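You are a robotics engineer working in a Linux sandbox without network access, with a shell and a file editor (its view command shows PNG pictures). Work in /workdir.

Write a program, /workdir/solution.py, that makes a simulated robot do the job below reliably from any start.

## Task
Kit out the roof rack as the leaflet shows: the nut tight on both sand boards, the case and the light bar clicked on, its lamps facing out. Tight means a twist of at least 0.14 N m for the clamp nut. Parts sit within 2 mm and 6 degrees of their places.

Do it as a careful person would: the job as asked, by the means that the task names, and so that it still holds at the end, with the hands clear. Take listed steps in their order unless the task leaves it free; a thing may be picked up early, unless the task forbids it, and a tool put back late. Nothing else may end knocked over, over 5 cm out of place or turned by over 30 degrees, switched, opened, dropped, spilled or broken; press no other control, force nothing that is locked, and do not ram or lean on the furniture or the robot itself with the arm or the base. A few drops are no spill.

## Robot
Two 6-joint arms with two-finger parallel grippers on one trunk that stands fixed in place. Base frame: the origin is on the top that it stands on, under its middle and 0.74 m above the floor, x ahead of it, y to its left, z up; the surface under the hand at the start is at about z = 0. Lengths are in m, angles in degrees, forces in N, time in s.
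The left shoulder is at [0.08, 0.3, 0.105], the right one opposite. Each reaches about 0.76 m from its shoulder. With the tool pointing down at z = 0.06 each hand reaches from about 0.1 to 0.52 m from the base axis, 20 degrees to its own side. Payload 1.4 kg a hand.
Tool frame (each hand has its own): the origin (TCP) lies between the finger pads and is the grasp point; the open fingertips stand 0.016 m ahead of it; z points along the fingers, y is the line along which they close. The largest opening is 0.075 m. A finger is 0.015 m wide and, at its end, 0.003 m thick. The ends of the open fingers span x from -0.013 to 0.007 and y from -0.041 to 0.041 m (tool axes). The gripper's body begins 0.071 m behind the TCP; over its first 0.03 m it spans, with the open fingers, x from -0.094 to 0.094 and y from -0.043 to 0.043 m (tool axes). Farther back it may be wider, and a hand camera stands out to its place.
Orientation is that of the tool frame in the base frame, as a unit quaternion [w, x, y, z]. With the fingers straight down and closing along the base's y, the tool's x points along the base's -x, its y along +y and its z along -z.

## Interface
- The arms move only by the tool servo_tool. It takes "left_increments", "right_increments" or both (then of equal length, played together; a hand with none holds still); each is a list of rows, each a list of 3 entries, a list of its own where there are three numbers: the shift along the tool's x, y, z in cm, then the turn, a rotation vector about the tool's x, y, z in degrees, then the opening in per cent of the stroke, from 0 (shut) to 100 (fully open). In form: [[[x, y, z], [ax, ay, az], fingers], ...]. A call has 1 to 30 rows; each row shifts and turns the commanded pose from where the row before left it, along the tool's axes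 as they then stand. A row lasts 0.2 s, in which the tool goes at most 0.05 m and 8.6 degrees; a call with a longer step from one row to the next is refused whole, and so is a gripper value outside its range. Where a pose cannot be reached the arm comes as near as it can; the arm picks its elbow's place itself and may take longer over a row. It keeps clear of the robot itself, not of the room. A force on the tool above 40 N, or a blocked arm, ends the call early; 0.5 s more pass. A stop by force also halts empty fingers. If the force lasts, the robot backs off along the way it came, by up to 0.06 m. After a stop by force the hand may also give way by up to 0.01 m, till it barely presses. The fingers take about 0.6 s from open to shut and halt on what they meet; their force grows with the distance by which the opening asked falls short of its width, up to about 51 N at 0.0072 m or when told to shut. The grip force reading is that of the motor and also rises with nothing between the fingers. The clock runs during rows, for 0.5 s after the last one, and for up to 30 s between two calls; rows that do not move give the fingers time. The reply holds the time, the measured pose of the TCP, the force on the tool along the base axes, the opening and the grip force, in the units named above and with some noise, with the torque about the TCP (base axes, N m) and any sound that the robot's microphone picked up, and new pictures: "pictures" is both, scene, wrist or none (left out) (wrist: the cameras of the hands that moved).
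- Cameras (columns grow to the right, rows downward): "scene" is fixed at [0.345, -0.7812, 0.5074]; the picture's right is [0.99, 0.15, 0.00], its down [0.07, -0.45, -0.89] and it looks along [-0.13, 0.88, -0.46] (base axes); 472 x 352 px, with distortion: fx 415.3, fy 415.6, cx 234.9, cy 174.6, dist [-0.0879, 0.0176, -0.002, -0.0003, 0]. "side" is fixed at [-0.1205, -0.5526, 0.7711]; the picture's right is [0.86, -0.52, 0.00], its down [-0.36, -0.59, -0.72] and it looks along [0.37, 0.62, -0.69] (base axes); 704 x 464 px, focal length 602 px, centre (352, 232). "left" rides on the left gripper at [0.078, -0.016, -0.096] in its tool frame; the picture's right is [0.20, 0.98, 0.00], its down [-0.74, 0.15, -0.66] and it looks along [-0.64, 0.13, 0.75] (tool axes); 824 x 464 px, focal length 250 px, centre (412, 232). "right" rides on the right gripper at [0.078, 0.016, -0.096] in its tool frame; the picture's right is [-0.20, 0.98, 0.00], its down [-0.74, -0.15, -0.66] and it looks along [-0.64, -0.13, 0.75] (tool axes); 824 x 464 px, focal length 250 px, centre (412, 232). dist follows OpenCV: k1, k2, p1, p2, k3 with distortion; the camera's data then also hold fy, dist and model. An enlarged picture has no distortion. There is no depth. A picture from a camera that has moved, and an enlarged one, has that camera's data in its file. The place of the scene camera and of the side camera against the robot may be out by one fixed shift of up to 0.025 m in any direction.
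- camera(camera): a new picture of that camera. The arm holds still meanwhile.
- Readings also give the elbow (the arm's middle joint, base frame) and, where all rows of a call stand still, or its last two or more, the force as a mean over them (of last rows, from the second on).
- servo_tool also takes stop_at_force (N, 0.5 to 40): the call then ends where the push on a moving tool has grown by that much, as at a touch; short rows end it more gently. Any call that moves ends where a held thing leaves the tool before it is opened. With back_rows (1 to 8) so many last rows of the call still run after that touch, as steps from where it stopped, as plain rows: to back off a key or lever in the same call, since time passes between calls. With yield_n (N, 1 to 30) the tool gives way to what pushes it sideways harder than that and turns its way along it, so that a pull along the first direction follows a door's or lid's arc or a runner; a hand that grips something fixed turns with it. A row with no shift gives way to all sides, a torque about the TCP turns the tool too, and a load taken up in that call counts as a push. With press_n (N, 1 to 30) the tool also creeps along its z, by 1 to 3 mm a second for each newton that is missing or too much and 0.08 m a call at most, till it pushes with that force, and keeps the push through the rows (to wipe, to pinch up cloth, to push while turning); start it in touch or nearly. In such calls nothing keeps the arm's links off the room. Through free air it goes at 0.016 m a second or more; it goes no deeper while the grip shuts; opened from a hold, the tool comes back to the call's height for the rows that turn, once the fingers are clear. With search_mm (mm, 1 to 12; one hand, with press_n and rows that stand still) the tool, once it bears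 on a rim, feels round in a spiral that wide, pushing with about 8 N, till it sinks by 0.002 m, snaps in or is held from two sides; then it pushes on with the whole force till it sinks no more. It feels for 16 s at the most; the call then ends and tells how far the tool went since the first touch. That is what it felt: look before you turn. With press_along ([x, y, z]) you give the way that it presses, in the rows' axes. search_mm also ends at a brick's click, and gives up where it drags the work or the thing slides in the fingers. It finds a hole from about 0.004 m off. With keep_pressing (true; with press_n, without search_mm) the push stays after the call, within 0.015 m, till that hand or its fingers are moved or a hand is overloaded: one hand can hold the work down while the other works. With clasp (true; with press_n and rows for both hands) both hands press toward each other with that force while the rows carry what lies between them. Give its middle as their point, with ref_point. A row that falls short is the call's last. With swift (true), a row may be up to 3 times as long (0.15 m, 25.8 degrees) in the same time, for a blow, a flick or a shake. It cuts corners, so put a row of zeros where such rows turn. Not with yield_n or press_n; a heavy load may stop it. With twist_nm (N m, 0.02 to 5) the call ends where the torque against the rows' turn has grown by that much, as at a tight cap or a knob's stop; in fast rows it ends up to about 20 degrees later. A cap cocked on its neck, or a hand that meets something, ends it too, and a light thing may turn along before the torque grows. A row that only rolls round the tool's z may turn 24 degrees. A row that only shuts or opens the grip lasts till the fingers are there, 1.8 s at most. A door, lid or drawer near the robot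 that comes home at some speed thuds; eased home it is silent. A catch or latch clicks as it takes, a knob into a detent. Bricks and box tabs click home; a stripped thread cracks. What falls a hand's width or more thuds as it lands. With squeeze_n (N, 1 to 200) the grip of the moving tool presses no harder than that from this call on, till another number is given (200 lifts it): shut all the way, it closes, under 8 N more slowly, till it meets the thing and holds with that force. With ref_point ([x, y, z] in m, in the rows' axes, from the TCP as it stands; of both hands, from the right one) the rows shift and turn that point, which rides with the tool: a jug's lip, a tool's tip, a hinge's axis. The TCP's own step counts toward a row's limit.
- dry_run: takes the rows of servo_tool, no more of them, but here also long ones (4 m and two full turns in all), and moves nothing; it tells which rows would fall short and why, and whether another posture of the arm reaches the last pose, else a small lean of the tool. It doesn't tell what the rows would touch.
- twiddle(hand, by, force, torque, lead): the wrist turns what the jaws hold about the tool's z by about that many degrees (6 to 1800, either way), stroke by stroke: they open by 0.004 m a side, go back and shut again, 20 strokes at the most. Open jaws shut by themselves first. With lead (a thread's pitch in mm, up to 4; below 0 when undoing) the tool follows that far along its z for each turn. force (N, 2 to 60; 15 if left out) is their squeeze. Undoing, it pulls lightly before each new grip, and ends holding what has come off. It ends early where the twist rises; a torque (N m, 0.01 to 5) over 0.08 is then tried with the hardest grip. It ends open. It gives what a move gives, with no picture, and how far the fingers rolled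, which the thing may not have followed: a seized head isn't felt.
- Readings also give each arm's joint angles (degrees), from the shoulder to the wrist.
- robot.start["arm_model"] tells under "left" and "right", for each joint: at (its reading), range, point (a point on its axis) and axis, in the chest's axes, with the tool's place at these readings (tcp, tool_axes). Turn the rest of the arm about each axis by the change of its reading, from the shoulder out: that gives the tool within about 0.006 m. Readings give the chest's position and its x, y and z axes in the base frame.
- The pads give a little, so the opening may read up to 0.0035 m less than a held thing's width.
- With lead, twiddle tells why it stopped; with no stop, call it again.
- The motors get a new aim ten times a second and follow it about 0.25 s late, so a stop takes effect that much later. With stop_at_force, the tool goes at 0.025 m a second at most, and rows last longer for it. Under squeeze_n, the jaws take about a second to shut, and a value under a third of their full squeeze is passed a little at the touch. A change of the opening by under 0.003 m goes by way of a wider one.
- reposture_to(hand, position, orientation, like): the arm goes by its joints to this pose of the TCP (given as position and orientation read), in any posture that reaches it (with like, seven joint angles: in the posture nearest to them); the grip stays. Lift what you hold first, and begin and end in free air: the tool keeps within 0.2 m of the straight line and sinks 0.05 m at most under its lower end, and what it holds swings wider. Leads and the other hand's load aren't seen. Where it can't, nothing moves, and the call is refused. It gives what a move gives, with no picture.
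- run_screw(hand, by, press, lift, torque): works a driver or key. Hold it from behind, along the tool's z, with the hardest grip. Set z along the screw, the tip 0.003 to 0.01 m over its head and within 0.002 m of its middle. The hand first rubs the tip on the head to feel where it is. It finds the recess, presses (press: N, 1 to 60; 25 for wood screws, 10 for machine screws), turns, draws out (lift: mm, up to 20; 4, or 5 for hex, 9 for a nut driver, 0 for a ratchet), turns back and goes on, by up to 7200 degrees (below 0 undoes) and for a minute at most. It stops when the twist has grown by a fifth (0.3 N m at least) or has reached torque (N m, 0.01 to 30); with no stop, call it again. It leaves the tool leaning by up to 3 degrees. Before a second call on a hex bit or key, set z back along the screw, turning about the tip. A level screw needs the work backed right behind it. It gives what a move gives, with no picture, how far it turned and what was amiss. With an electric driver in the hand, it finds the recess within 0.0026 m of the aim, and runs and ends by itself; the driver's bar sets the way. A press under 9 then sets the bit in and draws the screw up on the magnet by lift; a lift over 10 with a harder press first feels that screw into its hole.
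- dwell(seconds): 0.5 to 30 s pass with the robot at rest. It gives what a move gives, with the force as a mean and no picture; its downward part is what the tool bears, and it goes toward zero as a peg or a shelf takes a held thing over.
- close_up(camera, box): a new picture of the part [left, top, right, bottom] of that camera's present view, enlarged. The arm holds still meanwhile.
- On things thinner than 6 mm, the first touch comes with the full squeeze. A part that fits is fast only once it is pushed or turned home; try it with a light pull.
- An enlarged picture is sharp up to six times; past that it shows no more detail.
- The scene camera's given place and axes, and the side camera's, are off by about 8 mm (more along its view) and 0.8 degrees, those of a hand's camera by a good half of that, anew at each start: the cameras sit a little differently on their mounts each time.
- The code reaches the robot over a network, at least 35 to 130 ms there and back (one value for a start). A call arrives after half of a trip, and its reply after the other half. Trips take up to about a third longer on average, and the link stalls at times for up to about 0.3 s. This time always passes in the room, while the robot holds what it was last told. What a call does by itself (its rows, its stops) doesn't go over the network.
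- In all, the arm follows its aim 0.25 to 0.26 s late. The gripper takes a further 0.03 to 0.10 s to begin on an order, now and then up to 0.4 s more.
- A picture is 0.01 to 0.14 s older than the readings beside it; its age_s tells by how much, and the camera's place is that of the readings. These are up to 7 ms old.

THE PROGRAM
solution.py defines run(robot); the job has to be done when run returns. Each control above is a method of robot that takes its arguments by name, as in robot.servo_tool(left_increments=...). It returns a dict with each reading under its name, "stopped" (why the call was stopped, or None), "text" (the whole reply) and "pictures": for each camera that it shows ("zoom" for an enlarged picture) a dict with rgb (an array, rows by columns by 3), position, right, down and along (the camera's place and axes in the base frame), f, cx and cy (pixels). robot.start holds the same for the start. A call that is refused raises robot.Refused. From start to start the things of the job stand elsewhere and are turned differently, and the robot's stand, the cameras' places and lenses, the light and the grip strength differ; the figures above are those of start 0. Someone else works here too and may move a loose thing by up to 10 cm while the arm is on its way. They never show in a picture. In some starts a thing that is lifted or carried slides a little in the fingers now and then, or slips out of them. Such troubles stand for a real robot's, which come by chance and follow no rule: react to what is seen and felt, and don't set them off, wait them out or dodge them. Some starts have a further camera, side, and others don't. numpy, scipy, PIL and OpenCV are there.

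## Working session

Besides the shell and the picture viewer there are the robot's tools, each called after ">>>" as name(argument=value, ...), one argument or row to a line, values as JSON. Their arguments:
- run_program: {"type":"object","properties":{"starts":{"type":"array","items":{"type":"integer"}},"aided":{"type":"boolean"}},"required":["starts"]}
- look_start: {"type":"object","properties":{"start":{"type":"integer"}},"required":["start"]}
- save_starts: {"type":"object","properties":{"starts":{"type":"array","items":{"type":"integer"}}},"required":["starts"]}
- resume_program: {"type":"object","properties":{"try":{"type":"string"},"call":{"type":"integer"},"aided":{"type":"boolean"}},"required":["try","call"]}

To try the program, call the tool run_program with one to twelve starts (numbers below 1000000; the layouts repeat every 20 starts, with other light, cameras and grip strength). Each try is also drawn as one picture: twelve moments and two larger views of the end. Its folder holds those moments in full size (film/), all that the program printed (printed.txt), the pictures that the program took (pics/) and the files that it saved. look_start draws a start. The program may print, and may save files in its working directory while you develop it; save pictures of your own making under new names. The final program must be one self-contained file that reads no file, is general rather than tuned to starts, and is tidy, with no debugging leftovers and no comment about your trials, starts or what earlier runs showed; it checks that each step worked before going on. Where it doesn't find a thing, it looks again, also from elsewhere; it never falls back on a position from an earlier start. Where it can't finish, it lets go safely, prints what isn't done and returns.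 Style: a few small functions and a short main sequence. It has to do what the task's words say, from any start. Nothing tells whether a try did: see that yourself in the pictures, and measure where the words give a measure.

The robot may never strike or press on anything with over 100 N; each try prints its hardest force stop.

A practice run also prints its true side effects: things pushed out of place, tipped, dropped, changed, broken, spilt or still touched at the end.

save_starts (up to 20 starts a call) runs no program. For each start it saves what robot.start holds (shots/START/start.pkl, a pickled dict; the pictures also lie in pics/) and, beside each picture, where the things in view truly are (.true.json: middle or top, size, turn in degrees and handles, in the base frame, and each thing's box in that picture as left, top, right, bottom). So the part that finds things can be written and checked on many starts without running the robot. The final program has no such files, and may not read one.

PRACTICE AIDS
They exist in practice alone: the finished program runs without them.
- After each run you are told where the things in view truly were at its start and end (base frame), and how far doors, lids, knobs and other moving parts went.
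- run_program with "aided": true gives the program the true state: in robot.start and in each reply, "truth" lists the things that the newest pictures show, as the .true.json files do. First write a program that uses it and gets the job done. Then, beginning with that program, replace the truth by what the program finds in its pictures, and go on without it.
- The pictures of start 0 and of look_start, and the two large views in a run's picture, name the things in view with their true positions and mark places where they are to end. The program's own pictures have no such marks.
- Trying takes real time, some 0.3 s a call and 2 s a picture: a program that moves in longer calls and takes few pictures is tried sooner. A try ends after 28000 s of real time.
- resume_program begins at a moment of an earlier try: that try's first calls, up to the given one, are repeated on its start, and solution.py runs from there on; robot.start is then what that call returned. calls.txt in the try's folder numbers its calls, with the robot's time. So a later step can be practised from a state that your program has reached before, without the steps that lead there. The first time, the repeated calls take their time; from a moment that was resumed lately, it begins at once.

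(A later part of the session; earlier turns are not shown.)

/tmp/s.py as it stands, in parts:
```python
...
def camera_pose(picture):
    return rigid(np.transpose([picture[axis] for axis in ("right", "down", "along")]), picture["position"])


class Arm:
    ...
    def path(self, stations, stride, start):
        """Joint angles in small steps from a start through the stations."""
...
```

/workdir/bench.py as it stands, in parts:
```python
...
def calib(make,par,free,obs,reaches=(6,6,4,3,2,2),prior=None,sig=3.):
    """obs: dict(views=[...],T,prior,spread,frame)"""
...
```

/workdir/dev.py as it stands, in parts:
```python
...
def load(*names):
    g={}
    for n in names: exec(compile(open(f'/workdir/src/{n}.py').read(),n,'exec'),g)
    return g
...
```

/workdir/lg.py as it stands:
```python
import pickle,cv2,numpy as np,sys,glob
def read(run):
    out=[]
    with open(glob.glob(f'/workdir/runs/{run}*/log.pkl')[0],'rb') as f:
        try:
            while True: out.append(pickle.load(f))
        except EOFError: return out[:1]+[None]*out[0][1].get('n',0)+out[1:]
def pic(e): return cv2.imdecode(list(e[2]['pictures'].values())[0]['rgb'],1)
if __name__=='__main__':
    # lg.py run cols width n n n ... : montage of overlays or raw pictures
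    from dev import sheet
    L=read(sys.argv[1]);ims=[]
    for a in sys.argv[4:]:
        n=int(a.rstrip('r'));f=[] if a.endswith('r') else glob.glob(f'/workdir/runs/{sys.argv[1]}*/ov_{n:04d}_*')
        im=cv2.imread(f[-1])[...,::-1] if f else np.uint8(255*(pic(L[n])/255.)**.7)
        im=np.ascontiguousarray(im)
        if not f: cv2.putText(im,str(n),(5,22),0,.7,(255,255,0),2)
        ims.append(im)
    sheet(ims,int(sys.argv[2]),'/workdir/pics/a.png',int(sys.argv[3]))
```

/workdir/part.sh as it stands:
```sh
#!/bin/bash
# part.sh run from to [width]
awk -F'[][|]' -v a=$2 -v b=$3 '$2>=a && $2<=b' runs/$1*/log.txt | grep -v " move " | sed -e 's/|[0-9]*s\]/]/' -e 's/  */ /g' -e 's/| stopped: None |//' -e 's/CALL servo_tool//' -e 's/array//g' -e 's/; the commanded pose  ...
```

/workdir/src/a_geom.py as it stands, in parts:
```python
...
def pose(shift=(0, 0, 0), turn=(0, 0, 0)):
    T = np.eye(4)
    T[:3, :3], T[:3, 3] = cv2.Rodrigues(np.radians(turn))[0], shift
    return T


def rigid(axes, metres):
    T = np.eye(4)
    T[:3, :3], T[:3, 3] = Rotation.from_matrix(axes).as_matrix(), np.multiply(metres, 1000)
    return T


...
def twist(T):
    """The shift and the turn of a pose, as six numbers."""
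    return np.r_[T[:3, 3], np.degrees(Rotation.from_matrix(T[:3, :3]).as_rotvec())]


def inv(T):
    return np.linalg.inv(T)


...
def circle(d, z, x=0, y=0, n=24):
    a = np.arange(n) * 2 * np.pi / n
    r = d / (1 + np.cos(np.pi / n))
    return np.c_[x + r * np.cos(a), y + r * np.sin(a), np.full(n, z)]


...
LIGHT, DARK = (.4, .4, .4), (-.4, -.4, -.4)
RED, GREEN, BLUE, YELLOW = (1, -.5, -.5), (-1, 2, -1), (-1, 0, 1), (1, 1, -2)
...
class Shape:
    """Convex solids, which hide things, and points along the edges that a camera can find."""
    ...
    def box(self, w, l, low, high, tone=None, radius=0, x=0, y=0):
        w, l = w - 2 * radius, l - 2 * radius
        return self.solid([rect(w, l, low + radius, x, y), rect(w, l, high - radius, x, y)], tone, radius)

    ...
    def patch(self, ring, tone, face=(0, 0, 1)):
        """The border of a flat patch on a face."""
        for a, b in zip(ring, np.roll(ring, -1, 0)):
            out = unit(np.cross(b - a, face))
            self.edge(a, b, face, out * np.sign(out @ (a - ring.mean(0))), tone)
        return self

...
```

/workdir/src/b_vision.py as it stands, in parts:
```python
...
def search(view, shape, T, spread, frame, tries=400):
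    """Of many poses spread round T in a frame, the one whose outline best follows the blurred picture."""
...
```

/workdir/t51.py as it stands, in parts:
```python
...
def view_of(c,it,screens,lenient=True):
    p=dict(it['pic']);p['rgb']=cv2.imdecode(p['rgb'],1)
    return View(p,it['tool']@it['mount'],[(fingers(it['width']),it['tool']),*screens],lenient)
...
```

View /workdir/pics/a.png

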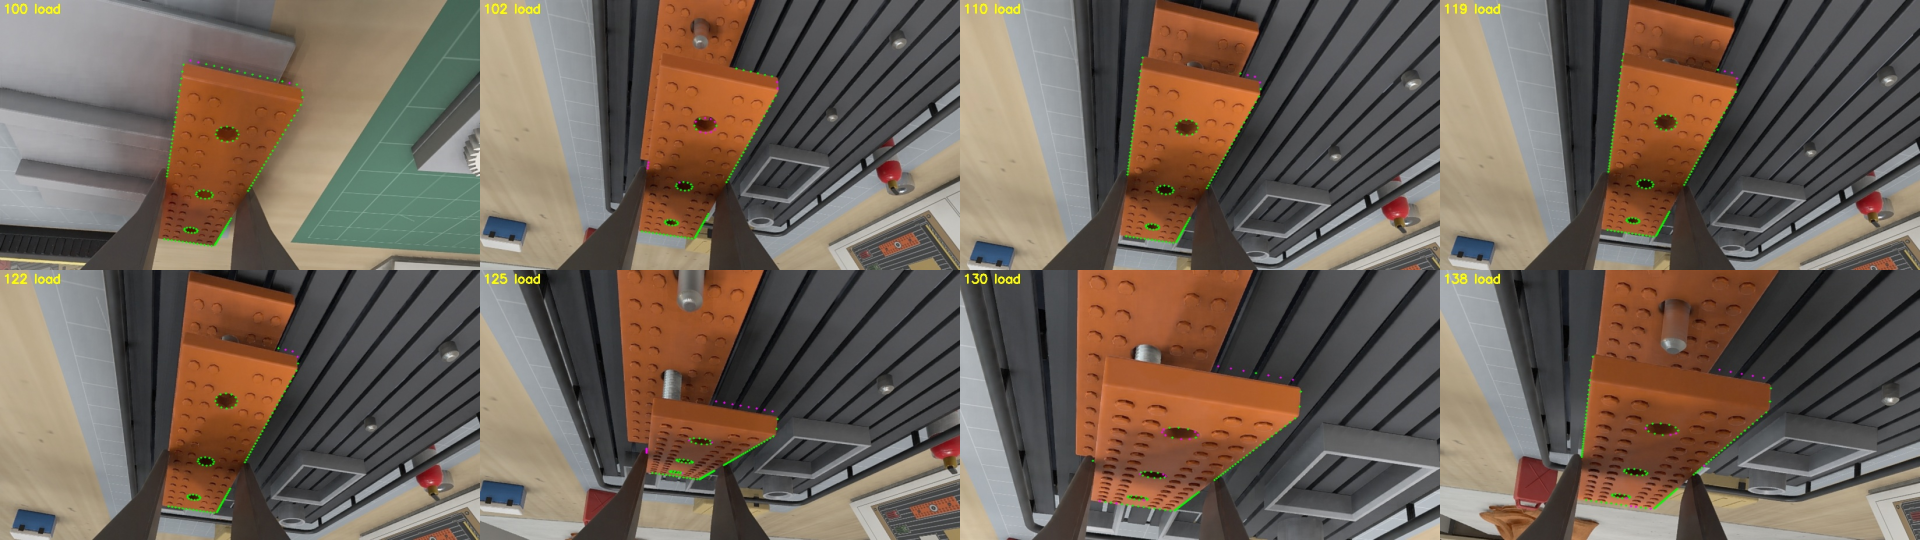

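```bash
cd /workdir && cat > t53.py <<'E'
import re,glob
for d in sorted(glob.glob('runs/02[136]_start*')):
    name=None;seq=[];f=None;out={}
    for l in open(d+'/log.txt'):
        if 'MOUNT' in l: name=l.split('MOUNT ')[1].strip()
        m=re.search(r"\{'press_n': (5|10|16)\}",l)
        if m: f=m[1]+('*' if 'snap' in l or 'click' in l else '')
        elif f and 'LOAD AT' in l:
            v=[float(x) for x in re.findall(r'-?\d+\.\d*',l.split('LOAD AT')[1])]
            out.setdefault(name,[]).append(f"{f}:({v[0]:.1f},{v[1]:.1f},{v[2]:.1f})");f=None
    for k,v in out.items():
        if len(v)>1 and k not in('light bar','cargo case') or len(v)>3: print(d[-2:],k,' '.join(v))
E
python3 t53.py
cat > t54.py <<'E'
from t51 import *
sel,R=pickle.load(open('/tmp/r_hard.pkl','rb'));obs=[]
for c,r in zip(sel,R):
    for it,o in list(zip(c['items'],r))[:3]:
        if it['pressed']: continue
        T=it['tool']@pose(*o[0].reshape(2,3))@inv(c['grasp'])
        obs.append(dict(views=[view_of(c,it,[],False)],T=T,prior=T,spread=(4,.3,4,1,8,1),frame=it['tool']))
def make(p):
    s=Shape().box(p['L'],p['W'],6-p['H'],6,RED,p['r'])
    for x in (-38,0,38): s.patch(circle(p['d'],p['z'],x*p['k']/38,0,12),DARK)
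    return s
print(len(obs))
calib(make,dict(L=111.9,W=31.7,H=6,r=.5,d=6.9,z=6,k=38),['L','W','H','d','z'],obs,reaches=(3,2,2,2))
E
sed -n 40,60p bench.py; python3 t54.py
```

```text
41 first sand board 5:(0.6,1.9,22.7) 5:(0.1,0.3,0.3)
48 first sand board 5:(0.9,1.8,23.2) 5:(-0.3,0.5,0.4)
48 second sand board 5:(1.1,1.7,17.4) 5:(-1.2,0.1,2.3)
62 green jerry can 5:(2.0,-0.7,4.0) 5:(1.6,-0.3,4.4) 5:(1.6,-0.8,4.4) 5:(-1.0,-0.2,0.0)
63 cool box 5:(-0.0,-3.4,3.8) 5:(0.0,-4.2,1.4)
64 cool box 5:(-2.7,0.7,9.3) 5:(-8.4,-0.0,-6.2)
66 second sand board 5:(0.7,-0.6,1.6) 5:(-3.9,0.2,2.8) 5:(-0.5,-0.1,19.0) 10:(-0.8,-0.2,19.7) 16:(-2.5,-0.1,20.8) 5:(0.3,-0.3,19.3) 10:(-0.0,-0.3,19.9) 16:(-1.5,-0.2,20.8) 5:(1.5,-0.4,20.5) 10:(0.7,-0.4,21.3) 16:(1.4,-1.3,21.1) 5:(1.0,0.1,17.7) 10:(1.9,-0.2,18.2) 5:(-0.5,0.5,1.1)
66 clamp nut 5:(-2.7,-0.1,10.8) 5:(0.1,0.4,5.9)
73 second sand board 5:(3.4,-0.3,-5.4) 5:(-1.0,0.5,2.3)
75 second sand board 5:(-0.4,0.4,4.5) 10:(-0.4,0.4,4.2) 16:(-0.4,0.4,3.9) 5:(-3.7,0.6,21.6) 5:(-1.4,-0.0,25.5) 10:(-4.3,-0.2,26.5) 5:(0.8,-0.8,21.7) 10:(-0.6,-1.2,14.0) 16:(4.8,0.1,34.9) 5:(0.6,-0.2,-0.1)
75 red jerry can 5:(1.8,2.2,4.5) 5:(-0.3,-0.1,0.9)
79 second sand board 5:(-1.6,0.0,17.2) 10:(-1.5,-0.2,17.4) 16:(-28.1,-9.5,11.7) 5:(1.7,0.1,0.2)
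80 clamp nut 5:(-0.7,0.6,9.9) 10:(-0.2,0.3,6.7)
80 cool box 5:(0.0,-2.0,9.6) 5:(-1.1,0.5,0.6)
            I=np.linalg.inv(A[n:,n:]);S=A[:n,n:]@I;H+=A[:n,:n]-S@A[n:,:n];b+=c[:n]-S@c[n:];tot.append(np.sqrt(w@m**2/w.sum()));back.append((o,I,c[n:],A[n:,:n],fr))
        d=np.linalg.solve(H,b)
        for k,x in zip(free,d): par[k]+=x
        for o,I,c,B,fr in back: e=I@(c-B@d);o['T']=fr@pose(e[:3],e[3:])@inv(fr)@o['T']
    sd=np.sqrt(np.diag(np.linalg.inv(H)))
    print('rms',np.round(np.mean(tot),3),'share',np.round(np.mean(shares),3),' '.join(f'{k}={par[k]:.2f}({s:.2f})' for k,s in zip(free,sd)))
    return par
def hits(shape,obs):
    seen=np.zeros(len(shape.rows));good=seen.copy()
    for o in obs:
        for v in o['views']:
            l=Outline(v,shape,o['T'])
            if len(l.point):
                off,suit=l.crossings(2);seen[l.index]+=1;good[l.index]+=((np.abs(off)<1.2)&(suit>.15)).any(1)
    return seen,good
66
rms 0.171 share 0.982 L=112.01(0.08) W=32.00(0.05) H=5.02(0.13) d=7.02(0.02) z=5.91(0.05)
```

```bash
cd /workdir && cat > t55.py <<'E'
import re,glob,numpy as np,collections,sys
np.set_printoptions(precision=1,suppress=True,linewidth=200)
S=collections.defaultdict(lambda:collections.defaultdict(list))
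for d in sorted(sum((glob.glob(f'runs/{r}_start*') for r in sys.argv[1:]),[])):
    name=None;at=None;last=None
    for l in open(d+'/log.txt'):
        if 'MOUNT' in l: name=l.split('MOUNT ')[1].strip()
        f=lambda s:[float(x) for x in re.findall(r'-?\d+\.\d*',s)]
        if 'LOAD AT' in l: at=f(l.split('LOAD AT')[1])
        if '= seat' in l: S[name]['seat'].append(at)
        if ' off ' in l: last=f(l.split('off')[1])
        if '= sits' in l: S[name]['sits'].append(last)
        for k in('load','measure','rack'):
            m=re.search(k+r' share (\S+)',l)
            if m: S[name][k].append(float(m[1]))
for n,s in S.items():
    print(n,' | '.join(f"{k} p2/10/50 {np.percentile(s[k],[2,10,50]).round(2).tolist()}" for k in('load','measure','rack')))
    for k in('seat','sits'):
        if s[k]: a=np.array(s[k]);print('    ',k,len(a),'med',np.median(a,0),'sd',a.std(0),'max',np.abs(a).max(0))
E
python3 t55.py 026
for s in 70 71 72 73 74 75 77 78 79 80; do echo -n "$s: "; python3 - $s <<'E'
import re,sys
z=None;out=[];on=False
for l in open(f'/workdir/runs/026_start{sys.argv[1]}/log.txt'):
    if 'MOUNT' in l: on='nut' in l
    if not on: continue
    m=re.search(r'measure share (\S+).*\[(.*?)\] (True|False)',l)
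    if m: z=float(m[2].split()[2])
    m=re.search(r"twist_nm.*\], (-?[\d.]+), (-?[\d.]+)\)\] \| stopped: (\w+)",l)
    if m: out.append(f"{z:.1f}/{m[1]}{'' if m[3]=='None' else '!'}")
print(' '.join(out))
E
done
```

```text
first sand board load p2/10/50 [0.85, 0.86, 0.96] | measure p2/10/50 [0.88, 0.92, 0.98] | rack p2/10/50 [0.85, 0.86, 0.91]
     seat 11 med [ 0.5 -0.3  0.5  0.  -0.4 -0.1] sd [0.5 0.4 0.2 0.3 0.5 0.2] max [1.1 0.6 0.9 0.9 1.  0.5]
     sits 11 med [ 0.5  0.   0.6 -0.1 -0.6 -0.2] sd [0.5 0.4 0.2 0.4 0.6 0.2] max [0.9 0.6 0.8 0.7 0.8 0.7]
second sand board load p2/10/50 [0.66, 0.76, 0.95] | measure p2/10/50 [0.81, 0.85, 0.97] | rack p2/10/50 [0.81, 0.86, 0.91]
     seat 12 med [ 0.9 -0.1  1.1 -0.1  0.2  0. ] sd [1.2 0.3 2.1 0.3 0.6 0.3] max [3.4 0.5 5.4 0.5 1.4 0.7]
     sits 16 med [ 0.3  0.1  0.2  0.   0.  -0.1] sd [1.  0.5 1.6 0.2 0.5 0.3] max [2.3 0.8 4.7 0.3 1.2 0.8]
clamp nut load p2/10/50 [0.88, 0.9, 0.94] | measure p2/10/50 [0.41, 0.8, 0.94] | rack p2/10/50 [0.79, 0.83, 0.89]
     seat 10 med [ 0.1 -0.1  6.2  0.2  0.3  0.2] sd [0.2 0.2 0.3 0.3 0.1 0.2] max [0.3 0.4 6.7 0.7 0.5 0.6]
     sits 10 med [-0.1  0.2 -0.5  0.2  0.  -0.1] sd [0.6 0.4 0.1 0.5 0.3 0.3] max [1.1 0.8 0.7 0.8 0.5 0.5]
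light bar load p2/10/50 [0.85, 0.89, 0.96] | measure p2/10/50 [0.63, 0.86, 0.98] | rack p2/10/50 [0.78, 0.81, 0.94]
     seat 10 med [ 0.1 -0.2 -0.2 -0.2  0.1  0.1] sd [0.5 0.2 0.5 0.3 0.2 0.1] max [1.  0.4 1.  0.8 0.6 0.3]
cargo case load p2/10/50 [0.92, 0.96, 1.0] | measure p2/10/50 [0.82, 0.88, 0.98] | rack p2/10/50 [0.9, 0.91, 0.93]
     seat 10 med [ 0.3  0.2 -0.1  0.1  0.  -0.1] sd [0.6 0.3 0.2 0.1 0.1 0.3] max [2.  0.4 0.5 0.2 0.4 0.5]
cool box load p2/10/50 [0.78, 0.86, 0.93] | measure p2/10/50 [0.66, 0.8, 0.93] | rack p2/10/50 [0.92, 0.93, 0.95]
     seat 10 med [-0.3 -0.1 -0.2 -0.2  0.   0. ] sd [0.4 0.3 0.4 0.3 0.2 0.4] max [1.1 0.6 0.6 1.  0.5 0.8]
     sits 10 med [-0.2  0.   0.  -0.1  0.   0.1] sd [0.5 0.3 0.3 0.3 0.1 0.5] max [1.  0.5 0.7 1.1 0.3 1. ]
green jerry can load p2/10/50 [0.9, 0.92, 0.97] | measure p2/10/50 [0.88, 0.89, 0.95] | rack p2/10/50 [0.86, 0.87, 0.92]
     seat 10 med [-0.2  0.1  0.4  0.2  0.1  0. ] sd [0.9 0.5 1.2 0.6 1.1 0.1] max [2.  0.8 3.  1.6 2.9 0.3]
     sits 10 med [ 0.1  0.5  0.4  0.1  0.1 -0.2] sd [0.3 0.3 0.3 0.4 0.6 0.3] max [0.5 0.7 1.  0.9 1.  1. ]
red jerry can load p2/10/50 [0.86, 0.88, 0.96] | measure p2/10/50 [0.85, 0.89, 0.97] | rack p2/10/50 [0.79, 0.82, 0.86]
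     seat 10 med [-0.3  0.2  0.2 -0.1  0.9  0. ] sd [0.9 0.4 1.2 0.4 1.3 0.3] max [1.8 1.  2.8 0.8 3.4 0.6]
     sits 10 med [ 0.1 -0.1  0.3  0.  -0.8  0.2] sd [0.2 0.4 0.3 0.6 0.7 0.4] max [0.4 1.  0.9 1.5 2.2 1. ]
extinguisher load p2/10/50 [0.78, 0.81, 0.93] | measure p2/10/50 [0.87, 0.92, 0.95] | rack p2/10/50 [0.77, 0.77, 0.88]
     seat 10 med [-0.3  0.4 -0.4  1.1  0.7 -0.1] sd [0.7 0.4 0.3 0.9 1.2 0.2] max [1.5 1.2 0.8 2.  1.9 0.3]
     sits 10 med [0.1 0.2 0.1 0.5 0.2 0.1] sd [0.4 0.3 0.4 0.6 0.5 0.5] max [0.6 0.8 0.7 1.5 1.1 1.3]
70: 51.3/0.05 50.4/0.08 49.8/0.09 49.0/0.05 48.5/0.08 47.9/0.09 47.4/0.05 46.7/0.14 45.9/0.15 45.5/0.21 44.6/-0.06! 44.5/-0.23! 44.6/-0.13!
71: 51.8/0.12 51.3/0.11 50.8/0.06 50.5/0.11 49.7/0.09 49.0/0.1 48.4/0.1 48.0/0.06 47.2/0.17 46.9/0.25 45.7/-0.17! 45.6/-0.26!
72: 50.6/0.11 50.3/0.08 49.6/0.09 49.0/0.06 48.1/0.06 47.6/0.08 46.9/0.07 46.6/0.2 46.3/0.19 45.4/0.12 44.6/0.17! 45.0/-0.07! 44.7/-0.33!
73: 53.3/0.12 53.0/0.06 52.5/0.12 51.9/0.1 51.1/0.11 50.7/0.1 50.2/0.05 49.5/0.11 48.8/0.08 48.4/0.15 47.7/-0.18! 47.5/-0.18! 47.5/-0.33!
74: 51.3/0.06 50.9/0.07 50.3/0.08 49.9/0.06 49.1/0.05 48.0/0.08 47.5/0.08 47.2/0.05 46.4/0.07 45.7/0.13 45.1/-0.18! 44.9/-0.25! 45.1/-0.28!
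75: 52.9/0.11 52.7/0.12 51.8/0.1 51.3/0.09 50.8/0.08 50.6/0.13 49.5/0.08 48.7/0.05 48.1/0.12 47.8/0.22 46.9/-0.13! 46.6/-0.1! 46.7/-0.12!
77: 51.0/0.1 51.0/0.07 50.7/0.09 49.7/0.1 49.0/0.1 48.1/0.08 47.5/0.11 46.9/0.02 46.5/0.09 46.1/0.16 45.2/-0.15! 44.8/0.16! 44.8/0.03!
78: 50.7/0.05 50.3/0.08 49.7/0.05 49.2/0.07 48.7/0.11 48.0/0.11 47.4/0.08 46.6/0.11 46.1/0.11 45.3/0.08 45.1/-0.14! 44.5/-0.34! 44.7/-0.06!
79: 51.1/0.1 50.7/0.1 50.2/0.06 49.5/0.12 49.3/0.08 48.5/0.04 47.8/0.07 46.8/0.07 46.4/0.17 45.8/0.17 45.4/-0.07! 45.2/-0.14! 45.0/-0.25!
80: 52.6/0.11 51.9/0.12 51.1/0.08 50.2/0.1 50.1/0.08 49.1/0.09 48.8/0.1 47.9/0.05 47.4/0.13 46.5/0.17 46.0/-0.16! 45.8/-0.3! 45.8/-0.2!
```

```bash
cd /workdir && ./part.sh 026_start78 280 296 135 | grep -v "dry_run\|^ [a-z]"; ./part.sh 026_start77 403 445 135 | grep -v "dry_run\|^ [a-z]" | head -50;  grep -c "" /dev/null; grep -n "False" runs/026_start*/log.txt | grep measure | sed -e 's/  */ /g' | cut -c1-140
```

```text
[280] measure share 0.95 n 76 seen 0.81 [250. 87.4 44.9 0.5 -0.8 -89.6] True
[280] off [-0.4 -0.1 -0.7 0.6 0.2 -0.3]
[280] = sits True
[280] #### MOUNT light bar
[283] measure share 0.95 n 146 seen 0.91 [526.1 379. 2.4 0. -0.3 127.4] True
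[283] = inspect left
[283] PLAN light bar [526.1 379. 2.4 0. -0.3 127.4] 15.9 ('left', ([ 2.2, 0. , 25.3, 0. , 12. , 0. ]), ([289.4, 178.9, 30. , 0. , 0. , 
[285] measure share 0.59 n 81 seen 1.00 [527.7 380.5 1.6 0.2 0.5 127.3] False
[285] ! pick the light bar is no longer there
[285] #### MOUNT light bar
[289] measure share 0.84 n 89 seen 0.86 [526.7 380.2 5.9 -1.5 -3. 127.2] True
[289] = inspect left
[289] PLAN light bar [526.7 380.2 5.9 -1.5 -3. 127.2] 13.0 ('left', ([ 2.2, 0. , 25.3, 0. , 12. , 0. ]), ([289.4, 178.9, 30. , 0. , 0. 
[292] measure share 0.63 n 86 seen 1.00 [529.6 382.9 11.6 -2.9 -5.7 127.3] False
[292] ! pick the light bar is no longer there
[292] #### MOUNT light bar
[295] measure share 0.99 n 149 seen 0.85 [528.4 377.5 2.9 -0.5 0. 127.1] True
[295] = inspect left
[295] PLAN light bar [528.4 377.5 2.9 -0.5 0. 127.1] 14.4 ('left', ([ 4. , -0. , 25.4, 34.3, -0. , 176.7]), ([ 446., 276., 0., -0., -0.
[403] measure share 0.93 n 137 seen 1.00 [ 327.5 -142.6 0.3 -0. 0.3 -166.5] True
[403] = inspect right
[403] PLAN cool box [ 327.5 -142.6 0.3 -0. 0.3 -166.5] 22.1 ('right', ([ 4. , -0. , 32.4, 34.3, -0. , 176.7]), ([361.2, 37. , 30. , 0. 
[405] measure share 0.82 n 91 seen 1.00 [ 329.4 -143.5 -1.4 0.6 -0.2 -166.8] True
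[405] off [ -0.8 0.8 -10.9 -0.6 0.2 -1.3]
[409] measure share 0.79 n 96 seen 1.00 [ 329.5 -143.7 -0.7 1.1 -0. -166.5] True
[409] off [ 0.1 0. 0.7 0.1 -0. 0.4]
[411]  {'squeeze_n': 14} t 759.8 [([0.3305, -0.152, 0.0296], [-0.1, 0.9, 1.3], -0.03, 17.1)]  
[413] load share 0.90 n 74 seen 0.56 tool in part [ 4.6 -0.5 30.9 33.4 0.7 176.7] w 32.7
[413] = pick 
[415] load share 0.87 n 75 seen 0.62 tool in part [ 3.3 -0.1 34.2 -31.3 -0.8 -177.2] w 32.7
[416] rack share 0.94 n 366 seen 0.45 [-1.9 -2.2 1.3 0. 0.3 -0. ] LOAD AT [ 1.2 3.9 23.2 0.2 0.8 -1.2]
[416] off [ 1.2 3.9 9.2 0.2 0.8 -1.2]
[422] CALL dwell {'seconds': 2} t 776.9 []  
[424] CALL dwell {'seconds': 2} t 779.6 []  
[426] CALL dwell {'seconds': 2} t 782.3 []  
[428] CALL dwell {'seconds': 2} t 785.0 []  
[428] load share 0.90 n 78 seen 0.62 tool in part [ 5.4 0.6 33.7 31.4 -0.6 176.7] w 32.7
[430] CALL dwell {'seconds': 2} t 788.1 []  
[432] CALL dwell {'seconds': 2} t 790.8 []  
[434] CALL dwell {'seconds': 2} t 793.5 []  
[436] CALL dwell {'seconds': 2} t 796.2 []  
[436] rack share 0.95 n 353 seen 0.42 [-1. -1.2 1. -0. 0.3 -0.2] LOAD AT [-2.2 -2.4 14.3 -0.7 0. 0.9]
[436] off [-2.2 -2.4 0.3 -0.7 0. 0.9]
[441] CALL dwell {'seconds': 2} t 805.3 []  
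[443] CALL dwell {'seconds': 2} t 808.0 []  
[445] CALL dwell {'seconds': 2} t 810.7 []  
0
runs/026_start72/log.txt:348:[392|1428s] measure share 0.00 n 0 seen 1.00 [ 395. -275.5 -2.5 0.1 -0.3 -160.1] False
runs/026_start73/log.txt:70:[105|646s] measure share 0.00 n 1 seen 1.00 [310.3 99.2 30.4 0. 0.4 0.3] False
runs/026_start73/log.txt:75:[167|847s] measure share 1.00 n 19 seen 0.11 [293.3 -63.1 34.1 0.2 0.2 89.6] False
runs/026_start73/log.txt:121:[208|952s] measure share 1.00 n 27 seen 0.18 [293. -63.7 35.3 0.8 -0.8 89.6] False
runs/026_start75/log.txt:224:[240|1093s] measure share 0.67 n 70 seen 1.00 [474.5 100.3 3.3 0.1 0.4 -1.3] False
runs/026_start76/log.txt:113:[149|864s] measure share 0.52 n 54 seen 1.00 [ 263.1 60.4 3.8 0.5 0.1 -121.2] False
runs/026_start76/log.txt:115:[208|1015s] measure share 0.59 n 62 seen 1.00 [261.6 57.9 2.8 0.4 0.4 1.2] False
runs/026_start76/log.txt:169:[310|1501s] measure share 0.64 n 65 seen 0.94 [ 381.9 -243.1 39.3 -6.2 4.7 1. ] False
runs/026_start76/log.txt:171:[368|1727s] measure share 0.58 n 59 seen 1.00 [265. 60.7 4.8 5.3 2.8 0.8] False
runs/026_start76/log.txt:174:[431|1977s] measure share 0.00 n 0 seen 0.00 [ 285.7 -233.1 23.8 8.9 -8.1 -7. ] False
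runs/026_start76/log.txt:176:[490|2210s] measure share 0.51 n 48 seen 0.87 [ 324. -257.4 38.1 -3.5 -4. 1. ] False
runs/026_start76/log.txt:180:[493|2223s] measure share 0.51 n 33 seen 0.78 [ 370.8 -263.5 34.6 -1.7 19.9 -1.5] False
runs/026_start76/log.txt:184:[496|2246s] measure share 0.00 n 0 seen 0.00 [ 361.6 -265.8 16.3 -0.8 2.5 -8.7] False
runs/026_start76/log.txt:188:[499|2261s] measure share 0.41 n 31 seen 0.79 [ 363.3 -262.9 33.6 4. 11.2 -1.6] False
runs/026_start76/log.txt:192:[502|2276s] measure share 0.55 n 39 seen 0.70 [ 365. -262.6 31.6 -2.2 11.2 -1.1] False
runs/026_start76/log.txt:196:[505|2294s] measure share 0.00 n 0 seen 0.00 [ 361.6 -265.8 16.3 -0.8 2.5 -8.7] False
runs/026_start77/log.txt:106:[152|748s] measure share 0.15 n 14 seen 1.00 [417.8 375.4 3.9 0.2 -0.2 -0.1] False
runs/026_start78/log.txt:231:[285|1202s] measure share 0.59 n 81 seen 1.00 [527.7 380.5 1.6 0.2 0.5 127.3] False
runs/026_start78/log.txt:237:[292|1247s] measure share 0.63 n 86 seen 1.00 [529.6 382.9 11.6 -2.9 -5.7 127.3] False
```

```bash
cd /workdir && python3 - <<'E'
import lg,numpy as np
L=lg.read('026_start77')
for n in list(range(414,452))+list(range(470,503)):
    e=L[n];r=e[2]
    if 'right_position' in r: print(n,e[0],{k:v for k,v in e[1].items() if 'incr' not in k and k!='press_along'},r['time'],r['right_position'],r['right_joint angles'],r['right_wrist_force'])
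    elif r.get('pictures'): print(n,e[0],np.round(list(r['pictures'].values())[0]['position'],4))
E
grep -c dwell runs/026_start*/log.txt; python3 lg.py 026_start78 3 600 283 285 289 292 295
```

```text
414 servo_tool {} 766.0 [0.3712, 0.0262, 0.0891] [45.2, 33.5, 0.0, 68.7, 62.4, 76.6, -42.7] [5.3, 6.0, 2.4]
415 close_up [ 0.3525 -0.0785  0.1503]
416 close_up [ 0.3524 -0.0784  0.1501]
417 servo_tool {} 768.6 [0.3649, 0.0302, 0.0841] [46.3, 33.3, 0.0, 70.2, 61.5, 77.0, -43.5] [0.5, 2.7, 1.2]
418 servo_tool {} 770.4 [0.3673, 0.0299, 0.0849] [46.1, 33.5, 0.0, 69.7, 61.5, 77.3, -43.0] [2.0, 1.9, 3.4]
419 servo_tool {} 772.2 [0.3672, 0.0301, 0.0827] [46.1, 33.8, 0.0, 69.7, 61.5, 77.2, -42.9] [0.5, 1.2, 1.4]
420 servo_tool {} 774.2 [0.3663, 0.0298, 0.0804] [46.0, 33.8, 0.0, 70.2, 61.2, 76.9, -42.9] [0.1, 0.0, 1.7]
421 close_up [ 0.3495 -0.0743  0.1436]
422 dwell {'seconds': 2} 776.9 [0.3663, 0.0296, 0.0801] [46.0, 33.8, 0.0, 70.2, 61.2, 76.9, -42.9] [-1.1, -0.2, 1.8]
423 close_up [ 0.3495 -0.0745  0.1434]
424 dwell {'seconds': 2} 779.6 [0.3665, 0.0295, 0.0799] [46.0, 33.8, 0.0, 70.2, 61.2, 76.9, -43.1] [-1.6, -0.5, 0.5]
425 close_up [ 0.3499 -0.0745  0.1433]
426 dwell {'seconds': 2} 782.3 [0.3666, 0.0292, 0.0798] [46.0, 33.9, 0.0, 70.3, 61.2, 76.9, -43.1] [-1.6, -1.5, -0.3]
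427 close_up [ 0.35   -0.0747  0.1431]
428 dwell {'seconds': 2} 785.0 [0.3666, 0.0291, 0.0796] [46.0, 33.9, 0.0, 70.3, 61.2, 76.9, -43.1] [-1.5, -0.3, 0.9]
429 close_up [ 0.35   -0.0748  0.1429]
430 dwell {'seconds': 2} 788.1 [0.3666, 0.029, 0.0793] [45.9, 33.9, 0.0, 70.3, 61.2, 76.9, -43.1] [-1.1, -1.0, 1.1]
431 close_up [ 0.3501 -0.0749  0.1428]
432 dwell {'seconds': 2} 790.8 [0.3667, 0.0288, 0.0792] [45.9, 33.9, 0.0, 70.3, 61.2, 76.9, -43.1] [-1.4, -0.4, 0.8]
433 close_up [ 0.3501 -0.0748  0.1426]
434 dwell {'seconds': 2} 793.5 [0.3667, 0.0287, 0.079] [45.9, 33.9, 0.0, 70.3, 61.2, 76.9, -43.1] [-0.7, -0.9, -0.3]
435 close_up [ 0.3502 -0.0749  0.1425]
436 dwell {'seconds': 2} 796.2 [0.3667, 0.0286, 0.0788] [45.9, 33.9, 0.0, 70.3, 61.2, 76.9, -43.1] [-0.9, -1.2, 0.1]
437 servo_tool {} 798.4 [0.3676, 0.027, 0.0746] [45.9, 33.8, 0.0, 71.5, 60.1, 77.6, -42.7] [-1.8, -1.4, 0.5]
438 servo_tool {} 800.4 [0.3696, 0.0262, 0.0785] [45.7, 33.4, 0.0, 71.2, 60.2, 77.7, -42.4] [0.1, -0.2, 1.2]
439 servo_tool {} 802.4 [0.3685, 0.0265, 0.0778] [45.8, 33.4, 0.0, 71.4, 60.1, 77.6, -42.5] [1.1, 2.3, 1.5]
440 close_up [ 0.3495 -0.0771  0.1415]
441 dwell {'seconds': 2} 805.3 [0.3686, 0.0263, 0.0777] [45.7, 33.4, 0.0, 71.5, 60.1, 77.6, -42.5] [1.3, 1.8, 1.0]
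442 close_up [ 0.3496 -0.0773  0.1414]
443 dwell {'seconds': 2} 808.0 [0.3686, 0.0261, 0.0776] [45.7, 33.4, 0.0, 71.5, 60.1, 77.6, -42.5] [0.7, 0.6, 1.3]
444 close_up [ 0.3496 -0.0775  0.1413]
445 dwell {'seconds': 2} 810.7 [0.3686, 0.026, 0.0774] [45.7, 33.4, 0.0, 71.5, 60.1, 77.6, -42.5] [2.4, 1.3, 0.3]
446 close_up [ 0.3496 -0.0776  0.1412]
447 dwell {'seconds': 2} 813.5 [0.369, 0.0257, 0.0773] [45.7, 33.4, 0.0, 71.6, 60.1, 77.6, -42.5] [0.5, 2.0, 1.3]
448 close_up [ 0.3498 -0.0775  0.1411]
449 dwell {'seconds': 2} 816.5 [0.369, 0.0256, 0.0772] [45.7, 33.4, 0.0, 71.6, 60.1, 77.6, -42.5] [1.5, 2.8, 0.9]
450 close_up [ 0.3498 -0.0776  0.141 ]
451 dwell {'seconds': 2} 819.2 [0.369, 0.0254, 0.0771] [45.6, 33.4, 0.0, 71.6, 60.1, 77.6, -42.5] [1.5, 1.6, 1.0]
470 dwell {'seconds': 2} 850.2 [0.3683, 0.0274, 0.0631] [45.8, 33.3, 0.0, 74.9, 56.3, 77.4, -42.0] [2.1, 1.1, 5.8]
471 close_up [ 0.3485 -0.0763  0.1259]
472 dwell {'seconds': 2} 852.9 [0.3682, 0.0274, 0.0631] [45.7, 33.3, 0.0, 74.9, 56.3, 77.4, -42.0] [2.1, 1.5, 6.1]
473 close_up [ 0.3485 -0.0763  0.1259]
474 dwell {'seconds': 2} 855.6 [0.3682, 0.0274, 0.0631] [45.7, 33.3, 0.0, 75.0, 56.3, 77.4, -42.0] [0.7, 1.2, 6.3]
475 close_up [ 0.3485 -0.0763  0.1259]
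476 dwell {'seconds': 2} 858.4 [0.3682, 0.0275, 0.0631] [45.7, 33.3, 0.0, 75.0, 56.3, 77.4, -42.0] [1.8, 1.8, 5.8]
477 close_up [ 0.3486 -0.0764  0.1259]
478 dwell {'seconds': 2} 861.2 [0.3682, 0.0275, 0.0631] [45.7, 33.3, 0.0, 75.0, 56.3, 77.4, -42.0] [1.5, 1.2, 5.9]
479 close_up [ 0.3486 -0.0764  0.1259]
480 dwell {'seconds': 2} 863.9 [0.3682, 0.0275, 0.0631] [45.7, 33.3, 0.0, 75.0, 56.2, 77.4, -42.0] [1.1, 1.7, 6.5]
481 close_up [ 0.3486 -0.0764  0.1258]
482 dwell {'seconds': 2} 866.6 [0.3682, 0.0275, 0.0631] [45.7, 33.3, 0.0, 75.0, 56.2, 77.3, -42.0] [1.3, 1.1, 5.7]
483 servo_tool {'press_n': 1} 868.2 [0.3682, 0.0275, 0.0631] [45.7, 33.3, 0.0, 75.0, 56.2, 77.3, -42.0] [0.9, 0.6, 4.9]
484 servo_tool {} 870.0 [0.3679, 0.0276, 0.0636] [45.8, 33.2, 0.0, 75.0, 56.3, 77.3, -42.0] [0.6, -0.2, 0.8]
485 servo_tool {} 871.2 [0.3672, 0.0274, 0.0872] [45.9, 33.5, 0.0, 69.1, 62.5, 77.4, -42.2] [-6.5, -6.6, -3.6]
486 servo_tool {} 871.9 [0.3685, 0.0282, 0.0974] [45.8, 33.5, 0.0, 66.9, 64.3, 77.3, -42.2] [1.7, 1.0, -0.3]
487 close_up [ 0.3495 -0.0758  0.1603]
488 dwell {'seconds': 2} 874.6 [0.3691, 0.0279, 0.0976] [45.7, 33.5, 0.0, 66.8, 64.3, 77.3, -42.2] [-2.6, -1.9, -0.7]
489 close_up [ 0.3497 -0.0759  0.1602]
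490 dwell {'seconds': 2} 877.3 [0.3691, 0.0279, 0.0977] [45.7, 33.5, 0.0, 66.8, 64.3, 77.3, -42.2] [-2.0, -2.4, -1.1]
491 close_up [ 0.3497 -0.0759  0.1603]
492 dwell {'seconds': 2} 880.0 [0.3692, 0.028, 0.0978] [45.7, 33.5, 0.0, 66.8, 64.3, 77.3, -42.2] [-1.5, -2.4, -0.9]
493 close_up [ 0.3498 -0.0758  0.1603]
494 dwell {'seconds': 2} 882.7 [0.3693, 0.028, 0.0979] [45.7, 33.5, 0.0, 66.7, 64.3, 77.3, -42.2] [-2.4, -1.7, -1.5]
495 close_up [ 0.3498 -0.0758  0.1604]
496 dwell {'seconds': 2} 885.7 [0.3693, 0.0281, 0.0979] [45.7, 33.6, 0.0, 66.7, 64.3, 77.3, -42.2] [-0.9, -2.5, -0.5]
497 close_up [ 0.3499 -0.0757  0.1604]
498 dwell {'seconds': 2} 888.4 [0.3694, 0.0281, 0.098] [45.7, 33.6, 0.0, 66.7, 64.3, 77.3, -42.2] [-2.4, -1.6, 0.2]
499 close_up [ 0.3499 -0.0757  0.1605]
500 dwell {'seconds': 2} 891.0 [0.3694, 0.0282, 0.0981] [45.7, 33.6, 0.0, 66.7, 64.3, 77.3, -42.2] [-1.3, -1.4, -0.5]
501 close_up [ 0.35   -0.0757  0.1605]
502 dwell {'seconds': 2} 893.7 [0.3695, 0.0282, 0.0981] [45.7, 33.6, 0.0, 66.7, 64.3, 77.3, -42.2] [-1.3, -1.3, -1.1]
runs/026_start70/log.txt:0
runs/026_start71/log.txt:0
runs/026_start72/log.txt:1
runs/026_start73/log.txt:0
runs/026_start74/log.txt:0
runs/026_start75/log.txt:0
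runs/026_start76/log.txt:1
runs/026_start77/log.txt:103
runs/026_start78/log.txt:0
runs/026_start79/log.txt:1
runs/026_start80/log.txt:0
```

View /workdir/pics/a.png

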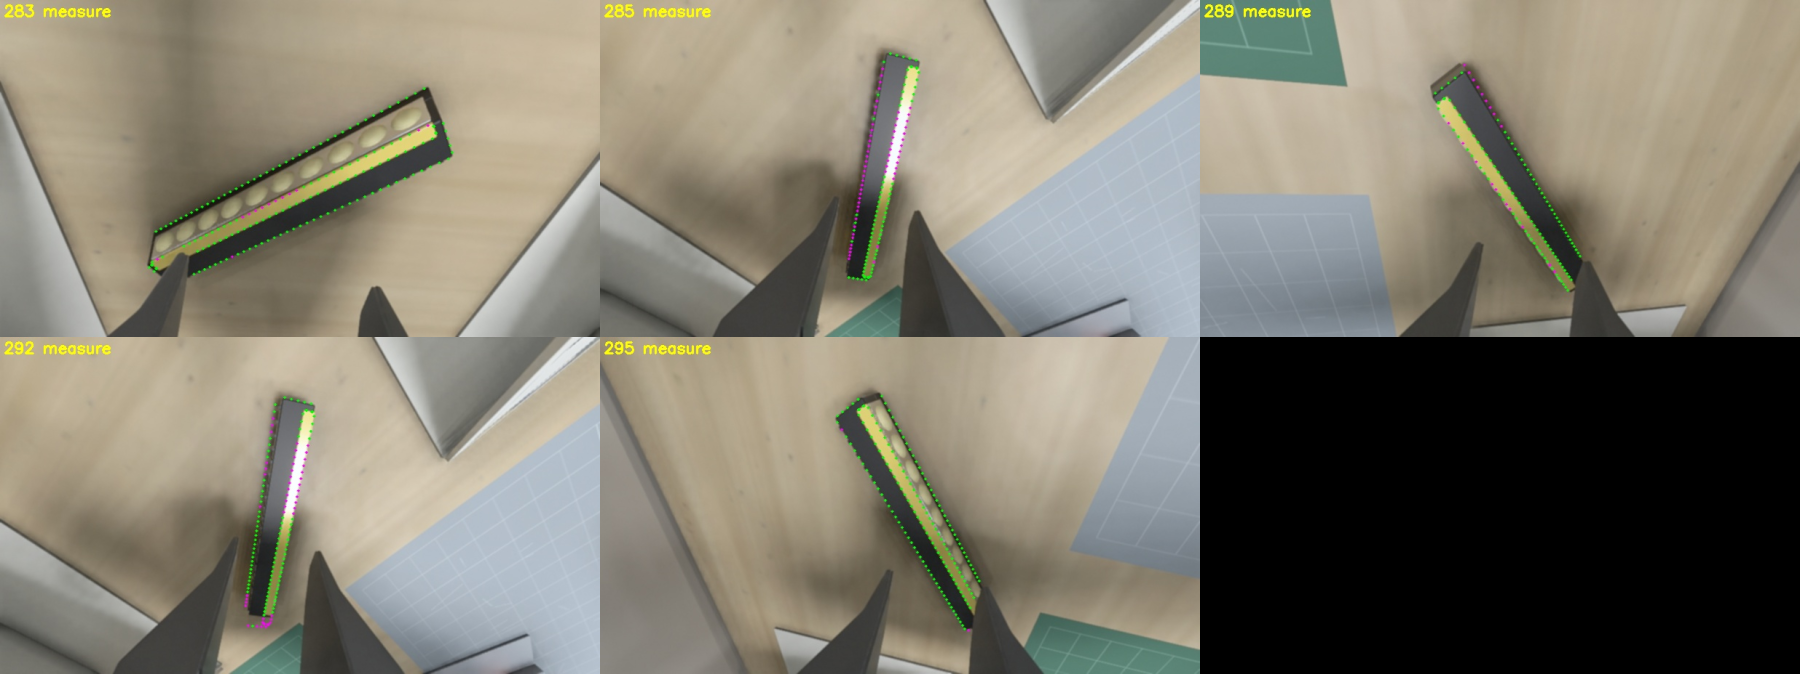

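```bash
cd /workdir && cat > t56.py <<'E'
from bench import *
import sys
for d in sorted(glob.glob('/workdir/runs/026_start*')):
    L=lg.read(os.path.basename(d))
    for h in('right','left'):
        rows=[];tool=None
        for k,e in enumerate(L):
            r=e[2]
            if h+'_position' in r and (k==0 or h+'_increments' in e[1] or e[0]=='dwell'): tool=rigid(Rotation.from_quat(np.roll(r[h+'_orientation'],-1)).as_matrix(),r[h+'_position']);kk=k
            p=r.get('pictures',{}).get(h) if k==0 or e[0]=='camera' else r['pictures']['zoom'] if e[0]=='close_up' and e[1]['camera']==h else None
            if p is not None and (k==0 or k==kk+1): rows.append((tool,camera_pose(p),e[0]))
        A=np.vstack([np.c_[t[:3,:3],np.eye(3)] for t,c,_ in rows]);b=np.concatenate([(c-t)[:3,3] for t,c,_ in rows])
        x=least_squares(lambda x:A@x-b,np.zeros(6),loss='soft_l1',f_scale=.3).x;res=(A@x-b).reshape(-1,3)
        M=[inv(t)@c for t,c,_ in rows];rot=np.array([twist(inv(M[0])@m)[3:] for m in M])
        print(d[-2:],h,len(rows),'m',x[:3],'b',x[3:],'res med',np.median(np.linalg.norm(res,axis=1)).round(2),'first',res[0],'rot',np.median(rot,0).round(2).tolist(),np.median(np.abs(rot-np.median(rot,0)),0).round(2).tolist())
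E
python3 t56.py
```

```text
70 right 47 m [ 78.2  16.2 -96.6] b [-0.1  1.  -0.4] res med 0.29 first [ 0.1 -0.1 -0. ] rot [0.08, 0.02, 0.07] [0.06, 0.05, 0.05]
70 left 73 m [ 78.3 -16.3 -96.2] b [-0.9  0.2  0.4] res med 0.3 first [0.1 0.1 0.1] rot [0.07, 0.08, 0.1] [0.05, 0.04, 0.07]
71 right 73 m [ 78.2  16.2 -96.6] b [ 0.1  0.8 -0.4] res med 0.28 first [-0.1 -0.1 -0.1] rot [-0.03, -0.02, -0.04] [0.05, 0.04, 0.04]
71 left 38 m [ 78.3 -16.2 -96.1] b [-0.7  0.3  0.5] res med 0.33 first [ 0.1 -0.   0.1] rot [0.04, 0.0, -0.0] [0.04, 0.04, 0.04]
72 right 58 m [ 78.2  16.2 -96.5] b [-0.1 -1.2 -0.3] res med 0.28 first [-0.1  0.4  0.3] rot [0.08, 0.01, 0.09] [0.05, 0.05, 0.06]
72 left 92 m [ 78.2 -16.2 -96.5] b [ 1.1 -0.3  0.2] res med 0.28 first [ 0.1  0.  -0.2] rot [-0.02, 0.05, 0.1] [0.06, 0.05, 0.04]
73 right 108 m [ 78.2  16.2 -96.2] b [-1.1 -0.2 -0. ] res med 0.3 first [-0.1  0.1  0.1] rot [0.09, -0.1, -0.09] [0.04, 0.04, 0.04]
73 left 75 m [ 78.2 -16.2 -96.4] b [-0.2 -0.9  0.2] res med 0.31 first [-0.   0.   0.3] rot [0.02, 0.09, 0.03] [0.05, 0.03, 0.04]
74 right 54 m [ 78.3  16.2 -96.3] b [ 1.  -0.8 -0.2] res med 0.27 first [ 0.2  0.2 -0.2] rot [-0.06, -0.0, 0.09] [0.04, 0.04, 0.04]
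74 left 59 m [ 78.2 -16.3 -96.5] b [0.9 0.7 0.2] res med 0.29 first [-0.1  0.3 -0.1] rot [-0.03, -0.02, -0.02] [0.04, 0.04, 0.03]
75 right 117 m [ 77.9  16.2 -96.2] b [ 0.4 -0.7 -0.3] res med 0.28 first [-0.2  0.1  0. ] rot [-0.01, -0.05, 0.02] [0.03, 0.04, 0.03]
75 left 53 m [ 78.2 -16.2 -96.5] b [0.8 0.1 0.1] res med 0.28 first [-0.2  0.1  0.2] rot [0.01, 0.02, -0.07] [0.03, 0.04, 0.04]
76 right 114 m [ 78.2  16.3 -96.3] b [-0.1 -1.  -0.1] res med 0.3 first [ 0.3 -0.1  0. ] rot [0.08, 0.0, 0.01] [0.04, 0.05, 0.04]
76 left 90 m [ 78.2 -16.2 -96.5] b [ 0.8 -0.4  0.1] res med 0.34 first [ 0.1 -0.3  0.1] rot [0.02, 0.08, 0.05] [0.05, 0.05, 0.05]
77 right 128 m [ 77.   15.9 -95. ] b [-1.   0.6 -0.2] res med 0.24 first [-0.1  0.  -0.1] rot [-0.01, -0.06, 0.01] [0.05, 0.04, 0.03]
77 left 83 m [ 78.2 -16.2 -96.1] b [-0.9 -0.6  0.6] res med 0.31 first [-0.1 -0.2  0. ] rot [0.06, -0.08, -0.14] [0.05, 0.04, 0.04]
78 right 54 m [ 78.2  16.2 -96.4] b [ 0.8 -0.2 -0.2] res med 0.27 first [-0.  -0.1 -0.3] rot [-0.14, 0.02, 0.0] [0.06, 0.05, 0.05]
78 left 80 m [ 78.2 -16.2 -96.5] b [0.3 0.7 0.1] res med 0.33 first [-0.1 -0.  -0.1] rot [0.03, -0.08, -0.1] [0.06, 0.05, 0.04]
79 right 83 m [ 78.2  16.2 -96.6] b [ 0.9  0.2 -0.3] res med 0.3 first [0.1 0.1 0.2] rot [0.04, -0.06, 0.02] [0.03, 0.03, 0.04]
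79 left 35 m [ 78.2 -16.2 -96.5] b [-0.   0.8  0.1] res med 0.26 first [-0.2  0.1  0. ] rot [-0.09, 0.02, 0.04] [0.03, 0.04, 0.04]
80 right 66 m [ 78.3  16.2 -96.2] b [ 0.9 -0.4  0. ] res med 0.29 first [ 0.1 -0.1 -0.1] rot [-0.14, -0.06, -0.07] [0.06, 0.05, 0.04]
80 left 63 m [ 78.2 -16.2 -96.6] b [ 0.6  0.6 -0. ] res med 0.28 first [ 0.2 -0.2  0.3] rot [0.05, 0.02, 0.0] [0.05, 0.05, 0.05]
```

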